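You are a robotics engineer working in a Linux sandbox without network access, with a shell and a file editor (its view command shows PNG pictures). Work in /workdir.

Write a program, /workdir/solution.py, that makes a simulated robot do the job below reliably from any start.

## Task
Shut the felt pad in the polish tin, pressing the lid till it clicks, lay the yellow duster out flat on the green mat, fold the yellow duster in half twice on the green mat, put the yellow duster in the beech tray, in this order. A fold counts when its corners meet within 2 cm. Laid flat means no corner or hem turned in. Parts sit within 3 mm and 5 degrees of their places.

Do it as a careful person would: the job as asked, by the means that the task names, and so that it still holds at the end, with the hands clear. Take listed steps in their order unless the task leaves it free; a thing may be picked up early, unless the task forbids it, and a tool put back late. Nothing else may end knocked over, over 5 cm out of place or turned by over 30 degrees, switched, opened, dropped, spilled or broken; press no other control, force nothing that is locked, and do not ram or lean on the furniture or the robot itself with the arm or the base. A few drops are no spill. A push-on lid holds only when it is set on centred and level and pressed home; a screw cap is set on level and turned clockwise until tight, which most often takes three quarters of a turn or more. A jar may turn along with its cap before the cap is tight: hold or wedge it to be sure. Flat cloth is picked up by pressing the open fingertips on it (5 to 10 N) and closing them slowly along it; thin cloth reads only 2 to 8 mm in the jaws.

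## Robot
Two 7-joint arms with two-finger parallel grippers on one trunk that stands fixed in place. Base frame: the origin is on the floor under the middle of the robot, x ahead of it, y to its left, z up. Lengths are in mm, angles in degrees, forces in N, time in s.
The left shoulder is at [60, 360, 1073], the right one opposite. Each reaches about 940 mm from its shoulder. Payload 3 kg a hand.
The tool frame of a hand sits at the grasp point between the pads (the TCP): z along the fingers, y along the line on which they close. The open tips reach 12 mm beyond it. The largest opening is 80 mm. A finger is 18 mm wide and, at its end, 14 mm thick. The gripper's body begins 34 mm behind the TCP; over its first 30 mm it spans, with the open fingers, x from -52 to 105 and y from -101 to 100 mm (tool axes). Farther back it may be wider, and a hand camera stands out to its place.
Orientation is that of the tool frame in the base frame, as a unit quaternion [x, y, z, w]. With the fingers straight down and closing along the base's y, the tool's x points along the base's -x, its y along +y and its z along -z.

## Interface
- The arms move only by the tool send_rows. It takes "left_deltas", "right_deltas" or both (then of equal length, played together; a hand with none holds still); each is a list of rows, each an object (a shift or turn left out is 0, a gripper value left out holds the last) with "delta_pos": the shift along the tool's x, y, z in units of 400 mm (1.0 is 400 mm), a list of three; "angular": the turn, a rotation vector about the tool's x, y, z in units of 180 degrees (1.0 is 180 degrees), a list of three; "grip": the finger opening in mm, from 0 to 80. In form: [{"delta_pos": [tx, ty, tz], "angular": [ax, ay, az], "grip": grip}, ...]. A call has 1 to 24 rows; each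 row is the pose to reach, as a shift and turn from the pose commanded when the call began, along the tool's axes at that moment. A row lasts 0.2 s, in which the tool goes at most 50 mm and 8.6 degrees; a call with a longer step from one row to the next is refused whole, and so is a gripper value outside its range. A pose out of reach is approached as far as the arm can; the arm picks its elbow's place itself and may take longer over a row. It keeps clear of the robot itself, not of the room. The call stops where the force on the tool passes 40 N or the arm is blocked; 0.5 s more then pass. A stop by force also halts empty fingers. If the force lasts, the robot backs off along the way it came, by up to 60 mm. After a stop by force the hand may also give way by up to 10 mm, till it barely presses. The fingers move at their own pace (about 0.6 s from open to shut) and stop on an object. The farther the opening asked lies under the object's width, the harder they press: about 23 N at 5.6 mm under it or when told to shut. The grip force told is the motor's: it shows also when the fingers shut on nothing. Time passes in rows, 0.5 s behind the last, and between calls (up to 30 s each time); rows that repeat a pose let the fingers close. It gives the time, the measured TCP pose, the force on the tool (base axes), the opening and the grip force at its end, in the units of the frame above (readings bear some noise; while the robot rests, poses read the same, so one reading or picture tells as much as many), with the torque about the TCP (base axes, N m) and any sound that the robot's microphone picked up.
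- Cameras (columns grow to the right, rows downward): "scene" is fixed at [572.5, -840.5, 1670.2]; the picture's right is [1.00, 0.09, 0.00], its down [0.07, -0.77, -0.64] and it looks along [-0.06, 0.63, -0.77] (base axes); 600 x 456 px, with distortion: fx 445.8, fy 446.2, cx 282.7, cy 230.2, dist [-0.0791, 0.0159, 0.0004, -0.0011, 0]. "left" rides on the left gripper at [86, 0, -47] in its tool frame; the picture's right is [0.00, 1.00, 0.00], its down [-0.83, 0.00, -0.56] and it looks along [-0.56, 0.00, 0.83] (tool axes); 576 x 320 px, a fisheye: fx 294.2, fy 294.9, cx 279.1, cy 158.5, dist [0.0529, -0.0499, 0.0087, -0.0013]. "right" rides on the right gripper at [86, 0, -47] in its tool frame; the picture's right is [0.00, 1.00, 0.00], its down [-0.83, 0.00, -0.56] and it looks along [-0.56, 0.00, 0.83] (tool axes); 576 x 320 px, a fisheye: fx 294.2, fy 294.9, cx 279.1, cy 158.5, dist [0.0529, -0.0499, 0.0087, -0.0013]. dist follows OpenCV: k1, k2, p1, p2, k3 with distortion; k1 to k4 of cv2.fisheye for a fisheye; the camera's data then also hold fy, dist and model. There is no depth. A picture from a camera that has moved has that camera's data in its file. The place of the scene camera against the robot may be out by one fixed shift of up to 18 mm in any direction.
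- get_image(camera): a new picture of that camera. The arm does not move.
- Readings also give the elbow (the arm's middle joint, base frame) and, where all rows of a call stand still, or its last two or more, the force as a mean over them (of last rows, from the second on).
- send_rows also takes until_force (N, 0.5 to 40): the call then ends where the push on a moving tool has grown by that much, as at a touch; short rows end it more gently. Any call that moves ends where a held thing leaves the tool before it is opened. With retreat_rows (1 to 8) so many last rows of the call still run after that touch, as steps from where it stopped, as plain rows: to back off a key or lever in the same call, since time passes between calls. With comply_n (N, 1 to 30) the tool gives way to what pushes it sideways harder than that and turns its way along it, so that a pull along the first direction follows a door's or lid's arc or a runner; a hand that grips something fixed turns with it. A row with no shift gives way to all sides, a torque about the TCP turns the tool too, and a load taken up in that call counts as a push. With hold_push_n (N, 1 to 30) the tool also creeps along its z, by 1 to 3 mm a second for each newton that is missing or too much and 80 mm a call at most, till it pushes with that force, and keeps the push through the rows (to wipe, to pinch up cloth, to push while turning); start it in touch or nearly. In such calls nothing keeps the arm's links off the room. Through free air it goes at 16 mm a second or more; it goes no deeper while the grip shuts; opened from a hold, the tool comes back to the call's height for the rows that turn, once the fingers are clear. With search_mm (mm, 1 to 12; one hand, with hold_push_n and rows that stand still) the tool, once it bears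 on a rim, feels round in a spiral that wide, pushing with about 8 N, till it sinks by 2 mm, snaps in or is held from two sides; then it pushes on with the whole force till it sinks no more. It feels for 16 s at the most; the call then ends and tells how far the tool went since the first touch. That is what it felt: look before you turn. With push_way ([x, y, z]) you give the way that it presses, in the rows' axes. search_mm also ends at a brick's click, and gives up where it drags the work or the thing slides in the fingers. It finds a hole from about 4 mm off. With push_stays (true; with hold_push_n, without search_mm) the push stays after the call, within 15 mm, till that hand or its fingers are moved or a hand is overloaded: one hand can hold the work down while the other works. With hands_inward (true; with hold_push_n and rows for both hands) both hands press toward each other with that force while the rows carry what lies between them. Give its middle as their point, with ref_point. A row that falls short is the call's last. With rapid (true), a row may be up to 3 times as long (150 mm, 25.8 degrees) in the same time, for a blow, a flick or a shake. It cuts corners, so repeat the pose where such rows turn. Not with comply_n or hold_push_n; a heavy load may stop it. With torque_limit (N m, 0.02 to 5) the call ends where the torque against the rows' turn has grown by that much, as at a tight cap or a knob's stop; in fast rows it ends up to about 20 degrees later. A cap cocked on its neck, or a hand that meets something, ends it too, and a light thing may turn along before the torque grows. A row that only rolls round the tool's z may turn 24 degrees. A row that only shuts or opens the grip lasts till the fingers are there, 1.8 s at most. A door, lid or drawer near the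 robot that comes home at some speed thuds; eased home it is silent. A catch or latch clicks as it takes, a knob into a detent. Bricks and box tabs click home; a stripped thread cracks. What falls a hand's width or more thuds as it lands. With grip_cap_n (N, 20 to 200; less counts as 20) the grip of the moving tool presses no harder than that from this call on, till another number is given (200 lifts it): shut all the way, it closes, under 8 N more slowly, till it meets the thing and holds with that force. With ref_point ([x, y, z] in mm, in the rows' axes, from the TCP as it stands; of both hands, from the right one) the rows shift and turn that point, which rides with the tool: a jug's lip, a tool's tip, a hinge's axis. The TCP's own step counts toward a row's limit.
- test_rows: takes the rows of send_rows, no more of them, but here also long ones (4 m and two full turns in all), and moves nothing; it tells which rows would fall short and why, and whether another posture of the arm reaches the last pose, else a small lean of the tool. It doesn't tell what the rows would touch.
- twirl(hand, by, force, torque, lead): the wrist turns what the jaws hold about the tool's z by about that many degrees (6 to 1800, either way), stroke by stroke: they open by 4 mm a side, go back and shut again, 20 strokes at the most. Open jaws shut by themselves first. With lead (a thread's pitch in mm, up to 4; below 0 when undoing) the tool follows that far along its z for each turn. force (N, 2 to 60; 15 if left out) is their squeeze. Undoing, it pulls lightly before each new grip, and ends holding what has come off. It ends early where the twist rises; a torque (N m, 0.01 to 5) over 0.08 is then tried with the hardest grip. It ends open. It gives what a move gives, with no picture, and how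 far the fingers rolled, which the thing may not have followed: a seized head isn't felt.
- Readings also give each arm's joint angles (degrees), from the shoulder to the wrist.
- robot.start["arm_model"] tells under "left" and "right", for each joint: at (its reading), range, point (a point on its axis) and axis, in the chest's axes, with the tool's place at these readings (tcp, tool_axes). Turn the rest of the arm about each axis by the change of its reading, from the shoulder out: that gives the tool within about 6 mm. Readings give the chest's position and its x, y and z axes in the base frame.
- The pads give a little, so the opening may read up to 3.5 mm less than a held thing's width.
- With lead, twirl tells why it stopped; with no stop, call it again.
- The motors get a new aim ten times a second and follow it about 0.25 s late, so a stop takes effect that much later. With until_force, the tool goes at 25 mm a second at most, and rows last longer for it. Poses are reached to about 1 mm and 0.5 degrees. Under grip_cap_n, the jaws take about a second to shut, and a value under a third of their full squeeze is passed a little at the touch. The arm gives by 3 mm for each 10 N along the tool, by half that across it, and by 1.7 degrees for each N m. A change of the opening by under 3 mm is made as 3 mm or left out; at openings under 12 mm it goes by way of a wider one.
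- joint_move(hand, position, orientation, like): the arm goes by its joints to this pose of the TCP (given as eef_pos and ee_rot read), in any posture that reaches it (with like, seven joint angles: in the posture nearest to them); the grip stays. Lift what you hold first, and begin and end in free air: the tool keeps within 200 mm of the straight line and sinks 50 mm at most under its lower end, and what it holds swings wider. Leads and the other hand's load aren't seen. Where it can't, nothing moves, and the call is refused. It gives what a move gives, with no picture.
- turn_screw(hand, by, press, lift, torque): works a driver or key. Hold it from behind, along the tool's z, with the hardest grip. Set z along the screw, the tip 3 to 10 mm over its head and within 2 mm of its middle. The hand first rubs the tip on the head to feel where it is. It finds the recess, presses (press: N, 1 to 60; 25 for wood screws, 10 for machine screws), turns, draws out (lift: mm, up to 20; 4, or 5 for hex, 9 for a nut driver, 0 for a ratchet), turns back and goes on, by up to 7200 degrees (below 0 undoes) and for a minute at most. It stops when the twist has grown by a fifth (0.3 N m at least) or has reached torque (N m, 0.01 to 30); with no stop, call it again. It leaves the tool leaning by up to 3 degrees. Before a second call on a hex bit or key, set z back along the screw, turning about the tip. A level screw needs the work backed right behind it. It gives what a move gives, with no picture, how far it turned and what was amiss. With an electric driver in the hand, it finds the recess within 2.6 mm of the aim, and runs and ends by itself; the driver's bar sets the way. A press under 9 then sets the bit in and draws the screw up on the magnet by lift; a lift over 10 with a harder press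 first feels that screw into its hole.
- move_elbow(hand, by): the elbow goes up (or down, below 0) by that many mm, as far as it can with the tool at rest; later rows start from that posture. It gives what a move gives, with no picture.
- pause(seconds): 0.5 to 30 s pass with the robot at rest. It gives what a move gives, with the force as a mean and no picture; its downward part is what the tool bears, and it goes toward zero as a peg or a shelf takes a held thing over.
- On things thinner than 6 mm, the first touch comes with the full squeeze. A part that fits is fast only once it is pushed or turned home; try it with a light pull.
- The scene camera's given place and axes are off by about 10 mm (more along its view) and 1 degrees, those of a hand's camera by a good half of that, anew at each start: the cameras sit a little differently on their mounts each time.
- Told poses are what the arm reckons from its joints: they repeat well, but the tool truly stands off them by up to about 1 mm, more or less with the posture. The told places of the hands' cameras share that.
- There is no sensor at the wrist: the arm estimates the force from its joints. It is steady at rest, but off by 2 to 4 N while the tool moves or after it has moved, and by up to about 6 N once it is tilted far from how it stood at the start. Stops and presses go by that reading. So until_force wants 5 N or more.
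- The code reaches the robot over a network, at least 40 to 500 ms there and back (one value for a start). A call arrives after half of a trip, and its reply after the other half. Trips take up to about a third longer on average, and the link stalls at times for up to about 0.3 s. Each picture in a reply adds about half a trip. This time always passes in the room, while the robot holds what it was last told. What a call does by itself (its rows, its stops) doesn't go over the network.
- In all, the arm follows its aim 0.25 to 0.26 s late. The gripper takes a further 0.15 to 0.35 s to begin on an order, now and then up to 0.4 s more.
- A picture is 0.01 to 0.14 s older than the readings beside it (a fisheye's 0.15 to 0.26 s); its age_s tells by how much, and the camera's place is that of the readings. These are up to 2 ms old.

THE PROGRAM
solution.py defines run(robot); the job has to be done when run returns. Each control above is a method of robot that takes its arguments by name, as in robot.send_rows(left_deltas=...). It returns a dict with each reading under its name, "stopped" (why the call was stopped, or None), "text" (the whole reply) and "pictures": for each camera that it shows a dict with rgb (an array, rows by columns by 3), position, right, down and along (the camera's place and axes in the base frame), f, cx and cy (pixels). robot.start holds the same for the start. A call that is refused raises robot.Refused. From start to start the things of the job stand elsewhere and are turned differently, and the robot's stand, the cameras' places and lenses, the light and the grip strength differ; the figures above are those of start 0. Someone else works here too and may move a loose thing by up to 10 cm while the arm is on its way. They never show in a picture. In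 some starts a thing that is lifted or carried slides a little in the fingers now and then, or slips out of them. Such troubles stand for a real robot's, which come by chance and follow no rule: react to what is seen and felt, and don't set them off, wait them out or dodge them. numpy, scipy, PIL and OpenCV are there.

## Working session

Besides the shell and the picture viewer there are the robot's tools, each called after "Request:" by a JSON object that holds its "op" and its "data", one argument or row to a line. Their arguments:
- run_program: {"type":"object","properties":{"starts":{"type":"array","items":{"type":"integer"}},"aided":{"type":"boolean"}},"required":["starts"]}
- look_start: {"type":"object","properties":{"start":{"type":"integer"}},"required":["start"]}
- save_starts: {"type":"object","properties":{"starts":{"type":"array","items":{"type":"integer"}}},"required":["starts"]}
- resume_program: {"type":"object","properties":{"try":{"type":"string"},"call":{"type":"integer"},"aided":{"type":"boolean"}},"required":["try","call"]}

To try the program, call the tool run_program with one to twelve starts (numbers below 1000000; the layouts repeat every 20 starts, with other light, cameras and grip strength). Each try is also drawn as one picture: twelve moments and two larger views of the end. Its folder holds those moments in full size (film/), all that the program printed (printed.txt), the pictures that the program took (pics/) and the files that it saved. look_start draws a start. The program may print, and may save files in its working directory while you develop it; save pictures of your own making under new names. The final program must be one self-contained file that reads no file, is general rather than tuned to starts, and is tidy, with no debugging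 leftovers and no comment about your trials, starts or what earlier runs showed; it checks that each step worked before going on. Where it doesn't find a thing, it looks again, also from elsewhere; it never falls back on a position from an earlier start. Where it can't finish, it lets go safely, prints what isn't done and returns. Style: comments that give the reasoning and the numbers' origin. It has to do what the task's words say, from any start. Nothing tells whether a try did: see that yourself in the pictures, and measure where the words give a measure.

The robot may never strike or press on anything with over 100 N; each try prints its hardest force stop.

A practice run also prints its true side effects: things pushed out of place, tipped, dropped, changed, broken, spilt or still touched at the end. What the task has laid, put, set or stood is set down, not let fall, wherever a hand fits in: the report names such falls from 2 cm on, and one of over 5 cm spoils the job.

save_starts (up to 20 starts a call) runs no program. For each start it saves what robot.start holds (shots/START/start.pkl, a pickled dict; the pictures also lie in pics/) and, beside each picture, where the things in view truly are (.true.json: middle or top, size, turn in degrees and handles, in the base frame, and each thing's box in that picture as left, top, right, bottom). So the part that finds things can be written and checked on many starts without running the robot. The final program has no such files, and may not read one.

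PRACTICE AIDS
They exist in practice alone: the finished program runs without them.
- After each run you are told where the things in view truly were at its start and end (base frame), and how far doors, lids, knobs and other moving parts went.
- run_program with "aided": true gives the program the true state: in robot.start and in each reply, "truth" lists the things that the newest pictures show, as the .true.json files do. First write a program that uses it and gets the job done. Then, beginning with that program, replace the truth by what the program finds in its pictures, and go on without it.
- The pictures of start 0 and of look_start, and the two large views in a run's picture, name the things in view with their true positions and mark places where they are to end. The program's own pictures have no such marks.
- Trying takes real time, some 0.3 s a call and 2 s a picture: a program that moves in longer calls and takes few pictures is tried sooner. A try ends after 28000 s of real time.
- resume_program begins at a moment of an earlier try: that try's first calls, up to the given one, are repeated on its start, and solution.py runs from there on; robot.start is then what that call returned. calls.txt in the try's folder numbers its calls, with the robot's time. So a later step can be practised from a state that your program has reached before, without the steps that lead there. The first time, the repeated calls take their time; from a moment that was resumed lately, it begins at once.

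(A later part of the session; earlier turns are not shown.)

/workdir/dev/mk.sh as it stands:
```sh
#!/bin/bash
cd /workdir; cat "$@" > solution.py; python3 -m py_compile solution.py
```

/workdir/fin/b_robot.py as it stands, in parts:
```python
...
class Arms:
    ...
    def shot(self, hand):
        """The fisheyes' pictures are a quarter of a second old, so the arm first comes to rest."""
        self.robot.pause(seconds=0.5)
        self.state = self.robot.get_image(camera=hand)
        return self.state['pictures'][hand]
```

Request:
{"op": "run_program", "data": {
  "starts": [1,4,9,15,17,19,13,10],
  "aided": true
}}

```text
start 1: the program crashed; ended at 4 s after 5 calls; force stops 0; side effects: none; picture: runs/023_start1/film.png
truly, at the start (base frame, mm): polish tin middle [684.0, -244.0, 760.0], turned 18.0 degrees; felt pad middle [670.0, -432.0, 749.0], turned -178.0 degrees; red tin lid middle [686.0, -353.0, 748.0], turned 117.0 degrees; yellow duster middle [523.0, 222.0, 765.0], its own corners [[390.0, 195.0, 761.0], [358.0, 270.0, 761.0], [658.0, 253.0, 774.0], [687.0, 171.0, 761.0]], 37% lying open; green mat top [488.0, 0.0, 740.0], turned -90.0 degrees; beech tray top [422.0, -323.0, 746.0], turned -76.0 degrees; polished walnut board middle [523.0, 223.0, 750.0], turned -103.0 degrees; beech tray middle [422.0, -323.0, 753.0], turned -76.0 degrees; raised ash panel middle [513.0, 485.0, 808.0], turned -90.0 degrees; raised ash panel middle [583.0, 485.0, 808.0], turned -90.0 degrees; oak end rail middle [368.0, 460.0, 750.0], turned -91.0 degrees
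truly, at the end (base frame, mm): polish tin middle [684.0, -244.0, 760.0], turned 18.0 degrees; felt pad middle [670.0, -432.0, 749.0], turned -178.0 degrees; red tin lid middle [686.0, -353.0, 748.0], turned 117.0 degrees; yellow duster middle [523.0, 222.0, 765.0], its own corners [[390.0, 195.0, 761.0], [358.0, 270.0, 761.0], [658.0, 253.0, 774.0], [687.0, 171.0, 761.0]], 37% lying open; green mat top [488.0, 0.0, 740.0], turned -90.0 degrees; beech tray top [422.0, -323.0, 746.0], turned -76.0 degrees; polished walnut board middle [523.0, 223.0, 750.0], turned -103.0 degrees; raised ash panel middle [583.0, 485.0, 808.0], turned -90.0 degrees; raised ash panel middle [513.0, 485.0, 808.0], turned -90.0 degrees; beech tray middle [422.0, -323.0, 753.0], turned -76.0 degrees
Traceback (most recent call last):
  File "solution.py", line 491, in run
    SPY = Spy(robot); _run(SPY)
                      ~~~~^^^^^
  File "solution.py", line 444, in run
    a.move({o: Aim(V(500, m[1] - s * 430, 1080), 0)})
    ~~~~~~^^^^^^^^^^^^^^^^^^^^^^^^^^^^^^^^^^^^^^^^^^^
  File "solution.py", line 184, in move
    rows = self.rows(stages, step, turn)
  File "solution.py", line 170, in rows
    rows, last = [], {hand: self.pose(hand) for hand in stages[0]}
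                            ~~~~~~~~~^^^^^^
  File "solution.py", line 145, in pose
    at = np.array(self.state[hand + '_eef_pos'], float)
                  ~~~~~~~~~~^^^^^^^^^^^^^^^^^^^
KeyError: 'right_eef_pos'

start 4: the program crashed; ended at 6 s after 5 calls; force stops 0; side effects: none; picture: runs/023_start4/film.png
truly, at the start (base frame, mm): polish tin middle [816.0, -485.0, 760.0], turned -64.0 degrees; felt pad middle [892.0, -272.0, 749.0], turned 143.0 degrees; red tin lid middle [689.0, -585.0, 748.0], turned 69.0 degrees; yellow duster middle [569.0, 218.0, 755.0], its own corners [[449.0, 163.0, 741.0], [399.0, 227.0, 741.0], [692.0, 274.0, 743.0], [737.0, 204.0, 753.0]], 38% lying open; green mat top [588.0, -100.0, 740.0], turned -90.0 degrees; beech tray top [566.0, -324.0, 746.0], turned -69.0 degrees; polished walnut board middle [705.0, 117.0, 750.0], turned -109.0 degrees; raised ash panel middle [613.0, 385.0, 808.0], turned -90.0 degrees
truly, at the end (base frame, mm): polish tin middle [816.0, -485.0, 760.0], turned -64.0 degrees; felt pad middle [892.0, -272.0, 749.0], turned 143.0 degrees; red tin lid middle [689.0, -585.0, 748.0], turned 69.0 degrees; yellow duster middle [569.0, 218.0, 755.0], its own corners [[449.0, 163.0, 741.0], [399.0, 227.0, 741.0], [692.0, 274.0, 743.0], [737.0, 204.0, 753.0]], 38% lying open; green mat top [588.0, -100.0, 740.0], turned -90.0 degrees; beech tray top [566.0, -324.0, 746.0], turned -69.0 degrees; raised ash panel middle [613.0, 385.0, 808.0], turned -90.0 degrees; raised ash panel middle [683.0, 385.0, 808.0], turned -90.0 degrees; beech tray middle [566.0, -324.0, 753.0], turned -69.0 degrees; oak end rail middle [468.0, 360.0, 750.0], turned -91.0 degrees; polished walnut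 board middle [705.0, 117.0, 750.0], turned -109.0 degrees; oak double grooved rail middle [468.0, 430.0, 750.0], turned -88.0 degrees
Traceback (most recent call last):
  File "solution.py", line 491, in run
    SPY = Spy(robot); _run(SPY)
                      ~~~~^^^^^
  File "solution.py", line 444, in run
    a.move({o: Aim(V(500, m[1] - s * 430, 1080), 0)})
    ~~~~~~^^^^^^^^^^^^^^^^^^^^^^^^^^^^^^^^^^^^^^^^^^^
  File "solution.py", line 184, in move
    rows = self.rows(stages, step, turn)
  File "solution.py", line 170, in rows
    rows, last = [], {hand: self.pose(hand) for hand in stages[0]}
                            ~~~~~~~~~^^^^^^
  File "solution.py", line 145, in pose
    at = np.array(self.state[hand + '_eef_pos'], float)
                  ~~~~~~~~~~^^^^^^^^^^^^^^^^^^^
KeyError: 'right_eef_pos'

start 9: the program crashed; ended at 5 s after 5 calls; force stops 0; side effects: none; picture: runs/023_start9/film.png
truly, at the start (base frame, mm): polish tin middle [825.0, -203.0, 760.0], turned 124.0 degrees; felt pad middle [877.0, -328.0, 749.0], turned 42.0 degrees; red tin lid middle [808.0, -505.0, 748.0], turned -78.0 degrees; yellow duster middle [567.0, 180.0, 759.0], its own corners [[451.0, 121.0, 741.0], [397.0, 184.0, 741.0], [690.0, 242.0, 772.0], [739.0, 171.0, 761.0]], 37% lying open; green mat top [588.0, -100.0, 740.0], turned -90.0 degrees; beech tray top [521.0, -360.0, 746.0], turned -72.0 degrees; polished walnut board middle [701.0, 149.0, 750.0], turned -95.0 degrees; beech tray middle [521.0, -360.0, 753.0], turned -72.0 degrees; raised ash panel middle [613.0, 385.0, 808.0], turned -90.0 degrees; raised ash panel middle [683.0, 385.0, 808.0], turned -90.0 degrees; oak end rail middle [468.0, 360.0, 750.0], turned -91.0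 degrees
truly, at the end (base frame, mm): polish tin middle [825.0, -203.0, 760.0], turned 124.0 degrees; felt pad middle [877.0, -328.0, 749.0], turned 42.0 degrees; red tin lid middle [808.0, -505.0, 748.0], turned -78.0 degrees; yellow duster middle [567.0, 180.0, 759.0], its own corners [[451.0, 121.0, 741.0], [397.0, 184.0, 741.0], [690.0, 242.0, 772.0], [739.0, 171.0, 761.0]], 37% lying open; green mat top [588.0, -100.0, 740.0], turned -90.0 degrees; beech tray top [521.0, -360.0, 746.0], turned -72.0 degrees; raised ash panel middle [613.0, 385.0, 808.0], turned -90.0 degrees; raised ash panel middle [683.0, 385.0, 808.0], turned -90.0 degrees; beech tray middle [521.0, -360.0, 753.0], turned -72.0 degrees; oak end rail middle [468.0, 360.0, 750.0], turned -91.0 degrees; polished walnut board middle [701.0, 149.0, 750.0], turned -95.0 degrees; oak double grooved rail middle [468.0, 430.0, 750.0], turned -88.0 degrees
Traceback (most recent call last):
  File "solution.py", line 491, in run
    SPY = Spy(robot); _run(SPY)
                      ~~~~^^^^^
  File "solution.py", line 444, in run
    a.move({o: Aim(V(500, m[1] - s * 430, 1080), 0)})
    ~~~~~~^^^^^^^^^^^^^^^^^^^^^^^^^^^^^^^^^^^^^^^^^^^
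  File "solution.py", line 184, in move
    rows = self.rows(stages, step, turn)
  File "solution.py", line 170, in rows
    rows, last = [], {hand: self.pose(hand) for hand in stages[0]}
                            ~~~~~~~~~^^^^^^
  File "solution.py", line 145, in pose
    at = np.array(self.state[hand + '_eef_pos'], float)
                  ~~~~~~~~~~^^^^^^^^^^^^^^^^^^^
KeyError: 'right_eef_pos'

start 15: the program crashed; ended at 5 s after 5 calls; force stops 0; side effects: none; picture: runs/023_start15/film.png
truly, at the start (base frame, mm): polish tin middle [742.0, -420.0, 760.0], turned 54.0 degrees; felt pad middle [679.0, -532.0, 749.0], turned -67.0 degrees; red tin lid middle [745.0, -298.0, 748.0], turned -9.0 degrees; yellow duster middle [474.0, 195.0, 761.0], its own corners [[357.0, 127.0, 761.0], [303.0, 185.0, 761.0], [592.0, 265.0, 748.0], [645.0, 203.0, 760.0]], 37% lying open; green mat top [488.0, -100.0, 740.0], turned -90.0 degrees; beech tray top [456.0, -313.0, 746.0], turned -101.0 degrees; polished walnut board middle [459.0, 125.0, 750.0], turned -84.0 degrees; raised ash panel middle [583.0, 385.0, 808.0], turned -90.0 degrees; raised ash panel middle [513.0, 385.0, 808.0], turned -90.0 degrees; beech tray middle [456.0, -313.0, 753.0], turned -101.0 degrees; oak end rail middle [368.0, 360.0, 750.0], turned -91.0 degrees
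truly, at the end (base frame, mm): polish tin middle [742.0, -420.0, 760.0], turned 54.0 degrees; felt pad middle [679.0, -532.0, 749.0], turned -67.0 degrees; red tin lid middle [745.0, -298.0, 748.0], turned -9.0 degrees; yellow duster middle [474.0, 195.0, 761.0], its own corners [[357.0, 127.0, 761.0], [303.0, 185.0, 761.0], [592.0, 265.0, 748.0], [645.0, 203.0, 760.0]], 37% lying open; green mat top [488.0, -100.0, 740.0], turned -90.0 degrees; beech tray top [456.0, -313.0, 746.0], turned -101.0 degrees; raised ash panel middle [583.0, 385.0, 808.0], turned -90.0 degrees; raised ash panel middle [513.0, 385.0, 808.0], turned -90.0 degrees; polished walnut board middle [459.0, 125.0, 750.0], turned -84.0 degrees; beech tray middle [456.0, -313.0, 753.0], turned -101.0 degrees; oak end rail middle [368.0, 360.0, 750.0], turned -91.0 degrees
Traceback (most recent call last):
  File "solution.py", line 491, in run
    SPY = Spy(robot); _run(SPY)
                      ~~~~^^^^^
  File "solution.py", line 444, in run
    a.move({o: Aim(V(500, m[1] - s * 430, 1080), 0)})
    ~~~~~~^^^^^^^^^^^^^^^^^^^^^^^^^^^^^^^^^^^^^^^^^^^
  File "solution.py", line 184, in move
    rows = self.rows(stages, step, turn)
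  File "solution.py", line 170, in rows
    rows, last = [], {hand: self.pose(hand) for hand in stages[0]}
                            ~~~~~~~~~^^^^^^
  File "solution.py", line 145, in pose
    at = np.array(self.state[hand + '_eef_pos'], float)
                  ~~~~~~~~~~^^^^^^^^^^^^^^^^^^^
KeyError: 'right_eef_pos'

start 17: the program crashed; ended at 4 s after 5 calls; force stops 0; side effects: none; picture: runs/023_start17/film.png
truly, at the start (base frame, mm): polish tin middle [813.0, -56.0, 760.0], turned 124.0 degrees; felt pad middle [731.0, -191.0, 749.0], turned -73.0 degrees; red tin lid middle [673.0, -357.0, 748.0], turned 119.0 degrees; yellow duster middle [568.0, 391.0, 764.0], its own corners [[447.0, 329.0, 761.0], [397.0, 391.0, 761.0], [690.0, 456.0, 773.0], [740.0, 386.0, 761.0]], 38% lying open; green mat top [588.0, 100.0, 740.0], turned -90.0 degrees; beech tray top [522.0, -141.0, 746.0], turned -108.0 degrees; polished walnut board middle [573.0, 358.0, 750.0], turned -75.0 degrees; beech tray middle [522.0, -141.0, 753.0], turned -108.0 degrees; raised ash panel middle [613.0, 585.0, 808.0], turned -90.0 degrees; raised ash panel middle [683.0, 585.0, 808.0], turned -90.0 degrees; oak end rail middle [468.0, 560.0, 750.0], turned -91.0 degrees
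truly, at the end (base frame, mm): polish tin middle [813.0, -56.0, 760.0], turned 124.0 degrees; felt pad middle [731.0, -191.0, 749.0], turned -73.0 degrees; red tin lid middle [673.0, -357.0, 748.0], turned 119.0 degrees; yellow duster middle [568.0, 391.0, 764.0], its own corners [[447.0, 329.0, 761.0], [397.0, 391.0, 761.0], [690.0, 456.0, 773.0], [740.0, 386.0, 761.0]], 38% lying open; green mat top [588.0, 100.0, 740.0], turned -90.0 degrees; beech tray top [522.0, -141.0, 746.0], turned -108.0 degrees; polished walnut board middle [573.0, 358.0, 750.0], turned -75.0 degrees; beech tray middle [522.0, -141.0, 753.0], turned -108.0 degrees
Traceback (most recent call last):
  File "solution.py", line 491, in run
    SPY = Spy(robot); _run(SPY)
                      ~~~~^^^^^
  File "solution.py", line 444, in run
    a.move({o: Aim(V(500, m[1] - s * 430, 1080), 0)})
    ~~~~~~^^^^^^^^^^^^^^^^^^^^^^^^^^^^^^^^^^^^^^^^^^^
  File "solution.py", line 184, in move
    rows = self.rows(stages, step, turn)
  File "solution.py", line 170, in rows
    rows, last = [], {hand: self.pose(hand) for hand in stages[0]}
                            ~~~~~~~~~^^^^^^
  File "solution.py", line 145, in pose
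    at = np.array(self.state[hand + '_eef_pos'], float)
                  ~~~~~~~~~~^^^^^^^^^^^^^^^^^^^
KeyError: 'right_eef_pos'

start 19: the program crashed; ended at 4 s after 5 calls; force stops 0; side effects: none; picture: runs/023_start19/film.png
truly, at the start (base frame, mm): polish tin middle [762.0, -146.0, 760.0], turned -77.0 degrees; felt pad middle [617.0, -244.0, 749.0], turned 105.0 degrees; red tin lid middle [609.0, -365.0, 748.0], turned -1.0 degrees; yellow duster middle [522.0, 332.0, 764.0], its own corners [[398.0, 279.0, 761.0], [357.0, 342.0, 741.0], [648.0, 390.0, 773.0], [694.0, 317.0, 761.0]], 36% lying open; green mat top [538.0, 50.0, 740.0], turned -90.0 degrees; beech tray top [443.0, -187.0, 746.0], turned -94.0 degrees; beech tray middle [443.0, -187.0, 753.0], turned -94.0 degrees; polished walnut board middle [586.0, 320.0, 750.0], turned -105.0 degrees; raised ash panel middle [563.0, 535.0, 808.0], turned -90.0 degrees; oak end rail middle [418.0, 510.0, 750.0], turned -91.0 degrees; raised ash panel middle [633.0, 535.0, 808.0], turned -90.0 degrees; oak double grooved rail middle [418.0, 580.0, 750.0], turned -88.0 degrees
truly, at the end (base frame, mm): polish tin middle [762.0, -146.0, 760.0], turned -77.0 degrees; felt pad middle [617.0, -244.0, 749.0], turned 105.0 degrees; red tin lid middle [609.0, -365.0, 748.0], turned -1.0 degrees; yellow duster middle [522.0, 332.0, 764.0], its own corners [[398.0, 279.0, 761.0], [357.0, 342.0, 741.0], [648.0, 390.0, 773.0], [694.0, 317.0, 761.0]], 36% lying open; green mat top [538.0, 50.0, 740.0], turned -90.0 degrees; beech tray top [443.0, -187.0, 746.0], turned -94.0 degrees; polished walnut board middle [586.0, 320.0, 750.0], turned -105.0 degrees; raised ash panel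 middle [563.0, 535.0, 808.0], turned -90.0 degrees; beech tray middle [443.0, -187.0, 753.0], turned -94.0 degrees; raised ash panel middle [633.0, 535.0, 808.0], turned -90.0 degrees
Traceback (most recent call last):
  File "solution.py", line 491, in run
    SPY = Spy(robot); _run(SPY)
                      ~~~~^^^^^
  File "solution.py", line 444, in run
    a.move({o: Aim(V(500, m[1] - s * 430, 1080), 0)})
    ~~~~~~^^^^^^^^^^^^^^^^^^^^^^^^^^^^^^^^^^^^^^^^^^^
  File "solution.py", line 184, in move
    rows = self.rows(stages, step, turn)
  File "solution.py", line 170, in rows
    rows, last = [], {hand: self.pose(hand) for hand in stages[0]}
                            ~~~~~~~~~^^^^^^
  File "solution.py", line 145, in pose
    at = np.array(self.state[hand + '_eef_pos'], float)
                  ~~~~~~~~~~^^^^^^^^^^^^^^^^^^^
KeyError: 'right_eef_pos'

start 13: the program crashed; ended at 4 s after 5 calls; force stops 0; side effects: none; picture: runs/023_start13/film.png
truly, at the start (base frame, mm): polish tin middle [580.0, -451.0, 760.0], turned 165.0 degrees; felt pad middle [788.0, -269.0, 749.0], turned -94.0 degrees; red tin lid middle [877.0, -367.0, 748.0], turned -45.0 degrees; yellow duster middle [579.0, 232.0, 765.0], its own corners [[457.0, 172.0, 761.0], [407.0, 235.0, 761.0], [701.0, 296.0, 774.0], [750.0, 225.0, 758.0]], 37% lying open; green mat top [588.0, -50.0, 740.0], turned -90.0 degrees; beech tray top [590.0, -268.0, 746.0], turned -90.0 degrees; beech tray middle [590.0, -268.0, 753.0], turned -90.0 degrees; polished walnut board middle [553.0, 268.0, 750.0], turned -90.0 degrees; raised ash panel middle [613.0, 435.0, 808.0], turned -90.0 degrees; raised ash panel middle [683.0, 435.0, 808.0], turned -90.0 degrees; oak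 end rail middle [468.0, 410.0, 750.0], turned -91.0 degrees
truly, at the end (base frame, mm): polish tin middle [580.0, -451.0, 760.0], turned 165.0 degrees; felt pad middle [788.0, -269.0, 749.0], turned -94.0 degrees; red tin lid middle [877.0, -367.0, 748.0], turned -45.0 degrees; yellow duster middle [579.0, 232.0, 765.0], its own corners [[457.0, 172.0, 761.0], [407.0, 235.0, 761.0], [701.0, 296.0, 774.0], [750.0, 225.0, 758.0]], 37% lying open; green mat top [588.0, -50.0, 740.0], turned -90.0 degrees; beech tray top [590.0, -268.0, 746.0], turned -90.0 degrees; polished walnut board middle [553.0, 268.0, 750.0], turned -90.0 degrees; raised ash panel middle [613.0, 435.0, 808.0], turned -90.0 degrees; beech tray middle [590.0, -268.0, 753.0], turned -90.0 degrees; raised ash panel middle [683.0, 435.0, 808.0], turned -90.0 degrees; oak end rail middle [468.0, 410.0, 750.0], turned -91.0 degrees
Traceback (most recent call last):
  File "solution.py", line 491, in run
    SPY = Spy(robot); _run(SPY)
                      ~~~~^^^^^
  File "solution.py", line 444, in run
    a.move({o: Aim(V(500, m[1] - s * 430, 1080), 0)})
    ~~~~~~^^^^^^^^^^^^^^^^^^^^^^^^^^^^^^^^^^^^^^^^^^^
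  File "solution.py", line 184, in move
    rows = self.rows(stages, step, turn)
  File "solution.py", line 170, in rows
    rows, last = [], {hand: self.pose(hand) for hand in stages[0]}
                            ~~~~~~~~~^^^^^^
  File "solution.py", line 145, in pose
    at = np.array(self.state[hand + '_eef_pos'], float)
                  ~~~~~~~~~~^^^^^^^^^^^^^^^^^^^
KeyError: 'right_eef_pos'

start 10: the program crashed; ended at 5 s after 5 calls; force stops 0; side effects: none; picture: runs/023_start10/film.png
truly, at the start (base frame, mm): polish tin middle [582.0, -373.0, 760.0], turned -51.0 degrees; felt pad middle [704.0, -296.0, 749.0], turned -123.0 degrees; red tin lid middle [755.0, -384.0, 748.0], turned 90.0 degrees; yellow duster middle [467.0, 292.0, 764.0], its own corners [[344.0, 233.0, 761.0], [297.0, 298.0, 759.0], [591.0, 354.0, 770.0], [639.0, 281.0, 761.0]], 37% lying open; green mat top [488.0, 0.0, 740.0], turned -90.0 degrees; beech tray top [407.0, -306.0, 746.0], turned -89.0 degrees; beech tray middle [407.0, -306.0, 753.0], turned -89.0 degrees; polished walnut board middle [490.0, 244.0, 750.0], turned -93.0 degrees; raised ash panel middle [583.0, 485.0, 808.0], turned -90.0 degrees; raised ash panel middle [513.0, 485.0, 808.0], turned -90.0 degrees
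truly, at the end (base frame, mm): polish tin middle [582.0, -373.0, 760.0], turned -51.0 degrees; felt pad middle [704.0, -296.0, 749.0], turned -123.0 degrees; red tin lid middle [755.0, -384.0, 748.0], turned 90.0 degrees; yellow duster middle [467.0, 292.0, 764.0], its own corners [[344.0, 233.0, 761.0], [297.0, 298.0, 759.0], [591.0, 354.0, 770.0], [639.0, 281.0, 761.0]], 37% lying open; green mat top [488.0, 0.0, 740.0], turned -90.0 degrees; beech tray top [407.0, -306.0, 746.0], turned -89.0 degrees; polished walnut board middle [490.0, 244.0, 750.0], turned -93.0 degrees; raised ash panel middle [583.0, 485.0, 808.0], turned -90.0 degrees; raised ash panel middle [513.0, 485.0, 808.0], turned -90.0 degrees; beech tray middle [407.0, -306.0, 753.0], turned -89.0 degrees
Traceback (most recent call last):
  File "solution.py", line 491, in run
    SPY = Spy(robot); _run(SPY)
                      ~~~~^^^^^
  File "solution.py", line 444, in run
    a.move({o: Aim(V(500, m[1] - s * 430, 1080), 0)})
    ~~~~~~^^^^^^^^^^^^^^^^^^^^^^^^^^^^^^^^^^^^^^^^^^^
  File "solution.py", line 184, in move
    rows = self.rows(stages, step, turn)
  File "solution.py", line 170, in rows
    rows, last = [], {hand: self.pose(hand) for hand in stages[0]}
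                            ~~~~~~~~~^^^^^^
  File "solution.py", line 145, in pose
    at = np.array(self.state[hand + '_eef_pos'], float)
                  ~~~~~~~~~~^^^^^^^^^^^^^^^^^^^
KeyError: 'right_eef_pos'
```

```bash
cd /workdir && python - <<'E'
s=open('fin/b_robot.py').read()
s=s.replace("""        self.robot.pause(seconds=0.5)
        self.state = self.robot.get_image(camera=hand)
        return self.state['pictures'][hand]
""","""        self.state = self.robot.pause(seconds=0.5)
        return self.robot.get_image(camera=hand)['pictures'][hand]
""")
open('fin/b_robot.py','w').write(s)
E
sh dev/mk.sh fin/a_head.py fin/b_robot.py fin/c_vision.py dev/e17.py dev/shim.py; rm -rf runs/023_*
```

```text
(no output)
```

Request:
{"op": "run_program", "data": {
  "starts": [4],
  "aided": true
}}

```text
start 4: the program ran to its end; ended at 86 s after 59 calls; force stops 0; side effects: none; picture: runs/024_start4/film.png
truly, at the start (base frame, mm): polish tin middle [816.0, -485.0, 760.0], turned -64.0 degrees; felt pad middle [892.0, -272.0, 749.0], turned 143.0 degrees; red tin lid middle [689.0, -585.0, 748.0], turned 69.0 degrees; yellow duster middle [569.0, 218.0, 755.0], its own corners [[449.0, 163.0, 741.0], [399.0, 227.0, 741.0], [692.0, 274.0, 743.0], [737.0, 204.0, 753.0]], 38% lying open; green mat top [588.0, -100.0, 740.0], turned -90.0 degrees; beech tray top [566.0, -324.0, 746.0], turned -69.0 degrees; polished walnut board middle [705.0, 117.0, 750.0], turned -109.0 degrees; raised ash panel middle [613.0, 385.0, 808.0], turned -90.0 degrees
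truly, at the end (base frame, mm): polish tin middle [816.0, -485.0, 760.0], turned -64.0 degrees; felt pad middle [892.0, -272.0, 749.0], turned 143.0 degrees; red tin lid middle [689.0, -585.0, 748.0], turned 69.0 degrees; yellow duster middle [569.0, 218.0, 755.0], its own corners [[449.0, 163.0, 741.0], [399.0, 227.0, 741.0], [692.0, 274.0, 743.0], [737.0, 204.0, 753.0]], 38% lying open; green mat top [588.0, -100.0, 740.0], turned -90.0 degrees; beech tray top [566.0, -324.0, 746.0], turned -69.0 degrees; beech tray middle [566.0, -324.0, 753.0], turned -69.0 degrees; raised ash panel middle [613.0, 385.0, 808.0], turned -90.0 degrees; raised ash panel middle [683.0, 385.0, 808.0], turned -90.0 degrees; oak end rail middle [468.0, 360.0, 750.0], turned -91.0 degrees; oak double grooved rail middle [468.0, 430.0, 750.0], turned -88.0 degrees; oak end rail middle [468.0, 500.0, 750.0], turned -85.0 degrees; polished walnut board middle [705.0, 117.0, 750.0], turned -109.0 degrees
left 170 900 0 a place is out of reach
polish tin 0 33 2.3
polish tin 0 33 0.8
felt pad 20 15 1.9
felt pad 20 22 0.7
red tin lid 0 130 1.6
red tin lid 0 130 0.5
```

```bash
cd /workdir && grep -v PIC runs/024_start4/log.txt | cut -c1-210
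```

```text
#1 t=3.6  n=14  l [559.7, 229.9, 1130.0] F[-2, 0, 0] o80.0 r [619.2, -329.8, 1130.0] F[-1, 0, 0] o80.0   
#6 t=7.9  n=6  r [500.6, -530.4, 1079.5] F[0, -1, -1] o80.0   
#7 t=11.1  n=13  l [588.4, -100.0, 1110.4] F[-2, 0, 1] o80.0   
#10 t=14.6  n=7  l [438.1, -139.4, 900.4] F[0, -1, 2] o80.0   
#13 t=19.0  n=13  l [457.8, -140.9, 899.8] F[0, -2, 1] o80.0   
#16 t=22.4  n=8  l [617.6, -139.3, 899.5] F[-1, -3, 0] o80.0   ['left hand out of reach, approached as far as the arm can: row 5 (row 5: the arm is stretched; short by 28.0 mm and 0.0 degrees)']
#17 t=23.2  n=8  l [617.3, -138.5, 899.7] F[-1, -3, 0] o80.0   ['left hand out of reach, approached as far as the arm can: row 1 (row 1: the arm is stretched; short by 17.0 mm and 0.0 degrees)']
#18 t=24.0  n=8  l [618.8, -137.9, 899.8] F[0, -3, 1] o80.0   ['left hand out of reach, approached as far as the arm can: row 1 (row 1: the arm is stretched; short by 16.0 mm and 0.0 degrees)']
#21 t=28.1  n=11  l [587.5, -99.7, 1040.1] F[1, -1, 0] o80.0   
#24 t=32.3  n=12  l [501.5, 329.9, 1081.0] F[0, -1, -1] o80.0   
#25 t=33.1  n=1  l [500.5, 330.0, 1079.2] F[0, 0, -1] o80.0   
#26 t=36.3  n=13  r [586.8, -99.3, 1109.3] F[0, 0, 1] o80.0   
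#29 t=39.7  n=7  r [436.3, -139.4, 900.8] F[-1, 0, 0] o80.0   
#32 t=44.1  n=13  r [458.4, -139.8, 900.0] F[-1, 0, 0] o80.0   
#35 t=47.8  n=8  r [758.3, -140.1, 901.3] F[-1, -1, 0] o80.0   
#38 t=52.0  n=11  r [587.5, -100.7, 1039.4] F[0, -1, 0] o80.0   
#41 t=56.6  n=12  r [500.6, -530.1, 1078.9] F[0, -1, 1] o80.0   
#42 t=59.7  n=12  r [814.7, -483.8, 844.5] F[1, -1, -1] o80.0   
#45 t=65.4  n=19  r [816.2, -484.6, 846.7] F[1, 0, 0] o80.0   
#48 t=68.8  n=8  r [893.0, -271.8, 823.6] F[0, -1, 1] o80.0   
#51 t=72.3  n=8  r [891.8, -271.5, 822.4] F[1, -1, 0] o80.0   
#54 t=79.0  n=23  r [690.0, -586.0, 820.3] F[0, -1, 0] o80.0   
#57 t=84.5  n=18  r [689.2, -584.7, 820.7] F[0, -1, 0] o80.0   
```

Request:
{"op": "run_program", "data": {
  "starts": [1,9,15,17,19,13,10],
  "aided": true
}}

```text
start 1: the program ran to its end; ended at 85 s after 57 calls; force stops 0; side effects: none; picture: runs/025_start1/film.png
truly, at the start (base frame, mm): polish tin middle [684.0, -244.0, 760.0], turned 18.0 degrees; felt pad middle [670.0, -432.0, 749.0], turned -178.0 degrees; red tin lid middle [686.0, -353.0, 748.0], turned 117.0 degrees; yellow duster middle [523.0, 222.0, 765.0], its own corners [[390.0, 195.0, 761.0], [358.0, 270.0, 761.0], [658.0, 253.0, 774.0], [687.0, 171.0, 761.0]], 37% lying open; green mat top [488.0, 0.0, 740.0], turned -90.0 degrees; beech tray top [422.0, -323.0, 746.0], turned -76.0 degrees; polished walnut board middle [523.0, 223.0, 750.0], turned -103.0 degrees; beech tray middle [422.0, -323.0, 753.0], turned -76.0 degrees; raised ash panel middle [513.0, 485.0, 808.0], turned -90.0 degrees; raised ash panel middle [583.0, 485.0, 808.0], turned -90.0 degrees; oak end rail middle [368.0, 460.0, 750.0], turned -91.0 degrees
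truly, at the end (base frame, mm): polish tin middle [684.0, -244.0, 760.0], turned 18.0 degrees; felt pad middle [670.0, -432.0, 749.0], turned -178.0 degrees; red tin lid middle [686.0, -353.0, 748.0], turned 117.0 degrees; yellow duster middle [523.0, 222.0, 765.0], its own corners [[390.0, 195.0, 761.0], [358.0, 270.0, 761.0], [658.0, 253.0, 774.0], [687.0, 171.0, 761.0]], 37% lying open; green mat top [488.0, 0.0, 740.0], turned -90.0 degrees; beech tray top [422.0, -323.0, 746.0], turned -76.0 degrees; beech tray middle [422.0, -323.0, 753.0], turned -76.0 degrees; raised ash panel middle [513.0, 485.0, 808.0], turned -90.0 degrees; raised ash panel middle [583.0, 485.0, 808.0], turned -90.0 degrees; oak end rail middle [368.0, 460.0, 750.0], turned -91.0 degrees; oak double grooved rail middle [368.0, 530.0, 750.0], turned -88.0 degrees; polished walnut board middle [523.0, 223.0, 750.0], turned -103.0 degrees; oak end rail middle [368.0, 600.0, 750.0], turned -85.0 degrees
polish tin 0 165 1.8
polish tin 0 165 0.7
felt pad 0 184 1.7
felt pad 0 184 0.3
red tin lid 0 172 1.0
red tin lid 0 172 1.1

start 9: the program ran to its end; ended at 93 s after 59 calls; force stops 0; side effects: none; picture: runs/025_start9/film.png
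truly, at the start (base frame, mm): polish tin middle [825.0, -203.0, 760.0], turned 124.0 degrees; felt pad middle [877.0, -328.0, 749.0], turned 42.0 degrees; red tin lid middle [808.0, -505.0, 748.0], turned -78.0 degrees; yellow duster middle [567.0, 180.0, 759.0], its own corners [[451.0, 121.0, 741.0], [397.0, 184.0, 741.0], [690.0, 242.0, 772.0], [739.0, 171.0, 761.0]], 37% lying open; green mat top [588.0, -100.0, 740.0], turned -90.0 degrees; beech tray top [521.0, -360.0, 746.0], turned -72.0 degrees; polished walnut board middle [701.0, 149.0, 750.0], turned -95.0 degrees; beech tray middle [521.0, -360.0, 753.0], turned -72.0 degrees; raised ash panel middle [613.0, 385.0, 808.0], turned -90.0 degrees; raised ash panel middle [683.0, 385.0, 808.0], turned -90.0 degrees; oak end rail middle [468.0, 360.0, 750.0], turned -91.0 degrees
truly, at the end (base frame, mm): polish tin middle [825.0, -203.0, 760.0], turned 124.0 degrees; felt pad middle [877.0, -328.0, 749.0], turned 42.0 degrees; red tin lid middle [808.0, -505.0, 748.0], turned -78.0 degrees; yellow duster middle [567.0, 180.0, 759.0], its own corners [[451.0, 121.0, 741.0], [397.0, 184.0, 741.0], [690.0, 242.0, 772.0], [739.0, 171.0, 761.0]], 37% lying open; green mat top [588.0, -100.0, 740.0], turned -90.0 degrees; beech tray top [521.0, -360.0, 746.0], turned -72.0 degrees; raised ash panel middle [613.0, 385.0, 808.0], turned -90.0 degrees; beech tray middle [521.0, -360.0, 753.0], turned -72.0 degrees; raised ash panel middle [683.0, 385.0, 808.0], turned -90.0 degrees; oak end rail middle [468.0, 360.0, 750.0], turned -91.0 degrees; oak double grooved rail middle [468.0, 430.0, 750.0], turned -88.0 degrees; oak end rail middle [468.0, 500.0, 750.0], turned -85.0 degrees; polished walnut board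 middle [701.0, 149.0, 750.0], turned -95.0 degrees
left 170 900 0 a place is out of reach
polish tin 20 73 2.9
polish tin 20 81 0.9
felt pad 20 34 0.5
felt pad 20 41 0.7
red tin lid 0 37 1.0
red tin lid 0 37 0.6

start 15: the program ran to its end; ended at 94 s after 59 calls; force stops 0; side effects: none; picture: runs/025_start15/film.png
truly, at the start (base frame, mm): polish tin middle [742.0, -420.0, 760.0], turned 54.0 degrees; felt pad middle [679.0, -532.0, 749.0], turned -67.0 degrees; red tin lid middle [745.0, -298.0, 748.0], turned -9.0 degrees; yellow duster middle [474.0, 195.0, 761.0], its own corners [[357.0, 127.0, 761.0], [303.0, 185.0, 761.0], [592.0, 265.0, 748.0], [645.0, 203.0, 760.0]], 37% lying open; green mat top [488.0, -100.0, 740.0], turned -90.0 degrees; beech tray top [456.0, -313.0, 746.0], turned -101.0 degrees; polished walnut board middle [459.0, 125.0, 750.0], turned -84.0 degrees; raised ash panel middle [583.0, 385.0, 808.0], turned -90.0 degrees; raised ash panel middle [513.0, 385.0, 808.0], turned -90.0 degrees; beech tray middle [456.0, -313.0, 753.0], turned -101.0 degrees; oak end rail middle [368.0, 360.0, 750.0], turned -91.0 degrees
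truly, at the end (base frame, mm): polish tin middle [742.0, -420.0, 760.0], turned 54.0 degrees; felt pad middle [679.0, -532.0, 749.0], turned -67.0 degrees; red tin lid middle [745.0, -298.0, 748.0], turned -9.0 degrees; yellow duster middle [474.0, 195.0, 761.0], its own corners [[357.0, 127.0, 761.0], [303.0, 185.0, 761.0], [592.0, 265.0, 748.0], [645.0, 203.0, 760.0]], 37% lying open; green mat top [488.0, -100.0, 740.0], turned -90.0 degrees; beech tray top [456.0, -313.0, 746.0], turned -101.0 degrees; raised ash panel middle [513.0, 385.0, 808.0], turned -90.0 degrees; raised ash panel middle [583.0, 385.0, 808.0], turned -90.0 degrees; beech tray middle [456.0, -313.0, 753.0], turned -101.0 degrees; oak end rail middle [368.0, 360.0, 750.0], turned -91.0 degrees; oak double grooved rail middle [368.0, 430.0, 750.0], turned -88.0 degrees; polished walnut board middle [459.0, 125.0, 750.0], turned -84.0 degrees; oak end rail middle [368.0, 500.0, 750.0], turned -85.0 degrees
left 170 900 0 a place is out of reach
polish tin 0 115 1.4
polish tin 0 115 0.6
felt pad 0 156 1.2
felt pad 0 156 0.6
red tin lid 0 111 0.9
red tin lid 0 111 0.4

start 17: the program ran to its end; ended at 89 s after 63 calls; force stops 0; side effects: none; picture: runs/025_start17/film.png
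truly, at the start (base frame, mm): polish tin middle [813.0, -56.0, 760.0], turned 124.0 degrees; felt pad middle [731.0, -191.0, 749.0], turned -73.0 degrees; red tin lid middle [673.0, -357.0, 748.0], turned 119.0 degrees; yellow duster middle [568.0, 391.0, 764.0], its own corners [[447.0, 329.0, 761.0], [397.0, 391.0, 761.0], [690.0, 456.0, 773.0], [740.0, 386.0, 761.0]], 38% lying open; green mat top [588.0, 100.0, 740.0], turned -90.0 degrees; beech tray top [522.0, -141.0, 746.0], turned -108.0 degrees; polished walnut board middle [573.0, 358.0, 750.0], turned -75.0 degrees; beech tray middle [522.0, -141.0, 753.0], turned -108.0 degrees; raised ash panel middle [613.0, 585.0, 808.0], turned -90.0 degrees; raised ash panel middle [683.0, 585.0, 808.0], turned -90.0 degrees; oak end rail middle [468.0, 560.0, 750.0], turned -91.0 degrees
truly, at the end (base frame, mm): polish tin middle [813.0, -56.0, 760.0], turned 124.0 degrees; felt pad middle [731.0, -191.0, 749.0], turned -73.0 degrees; red tin lid middle [673.0, -357.0, 748.0], turned 119.0 degrees; yellow duster middle [568.0, 391.0, 764.0], its own corners [[447.0, 329.0, 761.0], [397.0, 391.0, 761.0], [690.0, 456.0, 773.0], [740.0, 386.0, 761.0]], 38% lying open; green mat top [588.0, 100.0, 740.0], turned -90.0 degrees; beech tray top [522.0, -141.0, 746.0], turned -108.0 degrees; beech tray middle [522.0, -141.0, 753.0], turned -108.0 degrees; raised ash panel middle [613.0, 585.0, 808.0], turned -90.0 degrees; raised ash panel middle [683.0, 585.0, 808.0], turned -90.0 degrees; oak end rail middle [468.0, 560.0, 750.0], turned -91.0 degrees; oak double grooved rail middle [468.0, 630.0, 750.0], turned -88.0 degrees; oak end rail middle [468.0, 700.0, 750.0], turned -85.0 degrees; polished walnut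 board middle [573.0, 358.0, 750.0], turned -75.0 degrees
left 170 900 0 a place is out of reach
right 170 900 0 a place is out of reach
polish tin 20 42 0.9
polish tin 20 50 0.9
felt pad 0 106 1.1
felt pad 0 106 0.2
red tin lid 0 185 0.7
red tin lid 0 185 1.0

start 19: the program ran to its end; ended at 87 s after 60 calls; force stops 0; side effects: none; picture: runs/025_start19/film.png
truly, at the start (base frame, mm): polish tin middle [762.0, -146.0, 760.0], turned -77.0 degrees; felt pad middle [617.0, -244.0, 749.0], turned 105.0 degrees; red tin lid middle [609.0, -365.0, 748.0], turned -1.0 degrees; yellow duster middle [522.0, 332.0, 764.0], its own corners [[398.0, 279.0, 761.0], [357.0, 342.0, 741.0], [648.0, 390.0, 773.0], [694.0, 317.0, 761.0]], 36% lying open; green mat top [538.0, 50.0, 740.0], turned -90.0 degrees; beech tray top [443.0, -187.0, 746.0], turned -94.0 degrees; beech tray middle [443.0, -187.0, 753.0], turned -94.0 degrees; polished walnut board middle [586.0, 320.0, 750.0], turned -105.0 degrees; raised ash panel middle [563.0, 535.0, 808.0], turned -90.0 degrees; oak end rail middle [418.0, 510.0, 750.0], turned -91.0 degrees; raised ash panel middle [633.0, 535.0, 808.0], turned -90.0 degrees; oak double grooved rail middle [418.0, 580.0, 750.0], turned -88.0 degrees
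truly, at the end (base frame, mm): polish tin middle [762.0, -146.0, 760.0], turned -77.0 degrees; felt pad middle [617.0, -244.0, 749.0], turned 105.0 degrees; red tin lid middle [609.0, -365.0, 748.0], turned -1.0 degrees; yellow duster middle [522.0, 332.0, 764.0], its own corners [[398.0, 279.0, 761.0], [357.0, 342.0, 741.0], [648.0, 390.0, 773.0], [694.0, 317.0, 761.0]], 36% lying open; green mat top [538.0, 50.0, 740.0], turned -90.0 degrees; beech tray top [443.0, -187.0, 746.0], turned -94.0 degrees; beech tray middle [443.0, -187.0, 753.0], turned -94.0 degrees; raised ash panel middle [563.0, 535.0, 808.0], turned -90.0 degrees; raised ash panel middle [633.0, 535.0, 808.0], turned -90.0 degrees; oak end rail middle [418.0, 510.0, 750.0], turned -91.0 degrees; oak double grooved rail middle [418.0, 580.0, 750.0], turned -88.0 degrees; polished walnut board middle [586.0, 320.0, 750.0], turned -105.0 degrees; oak end rail middle [418.0, 650.0, 750.0], turned -85.0 degrees
polish tin 0 66 1.9
polish tin 0 66 0.7
felt pad 0 229 0.9
felt pad 0 229 0.2
red tin lid 0 249 0.8
red tin lid 0 249 1.0

start 13: the program ran to its end; ended at 84 s after 61 calls; force stops 0; side effects: none; picture: runs/025_start13/film.png
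truly, at the start (base frame, mm): polish tin middle [580.0, -451.0, 760.0], turned 165.0 degrees; felt pad middle [788.0, -269.0, 749.0], turned -94.0 degrees; red tin lid middle [877.0, -367.0, 748.0], turned -45.0 degrees; yellow duster middle [579.0, 232.0, 765.0], its own corners [[457.0, 172.0, 761.0], [407.0, 235.0, 761.0], [701.0, 296.0, 774.0], [750.0, 225.0, 758.0]], 37% lying open; green mat top [588.0, -50.0, 740.0], turned -90.0 degrees; beech tray top [590.0, -268.0, 746.0], turned -90.0 degrees; beech tray middle [590.0, -268.0, 753.0], turned -90.0 degrees; polished walnut board middle [553.0, 268.0, 750.0], turned -90.0 degrees; raised ash panel middle [613.0, 435.0, 808.0], turned -90.0 degrees; raised ash panel middle [683.0, 435.0, 808.0], turned -90.0 degrees; oak end rail middle [468.0, 410.0, 750.0], turned -91.0 degrees
truly, at the end (base frame, mm): polish tin middle [580.0, -451.0, 760.0], turned 165.0 degrees; felt pad middle [788.0, -269.0, 749.0], turned -94.0 degrees; red tin lid middle [877.0, -367.0, 748.0], turned -45.0 degrees; yellow duster middle [579.0, 232.0, 765.0], its own corners [[457.0, 172.0, 761.0], [407.0, 235.0, 761.0], [701.0, 296.0, 774.0], [750.0, 225.0, 758.0]], 37% lying open; green mat top [588.0, -50.0, 740.0], turned -90.0 degrees; beech tray top [590.0, -268.0, 746.0], turned -90.0 degrees; raised ash panel middle [613.0, 435.0, 808.0], turned -90.0 degrees; beech tray middle [590.0, -268.0, 753.0], turned -90.0 degrees; raised ash panel middle [683.0, 435.0, 808.0], turned -90.0 degrees; oak end rail middle [468.0, 410.0, 750.0], turned -91.0 degrees; oak double grooved rail middle [468.0, 480.0, 750.0], turned -88.0 degrees; polished walnut board middle [553.0, 268.0, 750.0], turned -90.0 degrees; oak end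 rail middle [468.0, 550.0, 750.0], turned -85.0 degrees
left 170 900 0 a place is out of reach
right 170 900 0 a place is out of reach
polish tin 0 272 1.6
polish tin 0 272 0.6
felt pad 0 65 0.9
felt pad 0 65 0.5
red tin lid 20 35 0.6
red tin lid 20 42 0.4

start 10: the program ran to its end; ended at 98 s after 57 calls; force stops 0; side effects: none; picture: runs/025_start10/film.png
truly, at the start (base frame, mm): polish tin middle [582.0, -373.0, 760.0], turned -51.0 degrees; felt pad middle [704.0, -296.0, 749.0], turned -123.0 degrees; red tin lid middle [755.0, -384.0, 748.0], turned 90.0 degrees; yellow duster middle [467.0, 292.0, 764.0], its own corners [[344.0, 233.0, 761.0], [297.0, 298.0, 759.0], [591.0, 354.0, 770.0], [639.0, 281.0, 761.0]], 37% lying open; green mat top [488.0, 0.0, 740.0], turned -90.0 degrees; beech tray top [407.0, -306.0, 746.0], turned -89.0 degrees; beech tray middle [407.0, -306.0, 753.0], turned -89.0 degrees; polished walnut board middle [490.0, 244.0, 750.0], turned -93.0 degrees; raised ash panel middle [583.0, 485.0, 808.0], turned -90.0 degrees; raised ash panel middle [513.0, 485.0, 808.0], turned -90.0 degrees
truly, at the end (base frame, mm): polish tin middle [582.0, -373.0, 760.0], turned -51.0 degrees; felt pad middle [676.0, -385.0, 749.0], turned -126.0 degrees; red tin lid middle [755.0, -384.0, 748.0], turned 90.0 degrees; yellow duster middle [467.0, 292.0, 764.0], its own corners [[344.0, 233.0, 761.0], [297.0, 298.0, 759.0], [591.0, 354.0, 770.0], [639.0, 281.0, 761.0]], 37% lying open; green mat top [488.0, 0.0, 740.0], turned -90.0 degrees; beech tray top [407.0, -306.0, 746.0], turned -89.0 degrees; raised ash panel middle [513.0, 485.0, 808.0], turned -90.0 degrees; raised ash panel middle [583.0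, 485.0, 808.0], turned -90.0 degrees; oak end rail middle [368.0, 460.0, 750.0], turned -91.0 degrees; beech tray middle [407.0, -306.0, 753.0], turned -89.0 degrees; polished walnut board middle [490.0, 244.0, 750.0], turned -93.0 degrees
polish tin 0 277 0.7
polish tin 0 277 0.4
felt pad 0 151 1.3
felt pad 0 182 0.6
red tin lid 0 103 0.7
red tin lid 0 103 0.2
```

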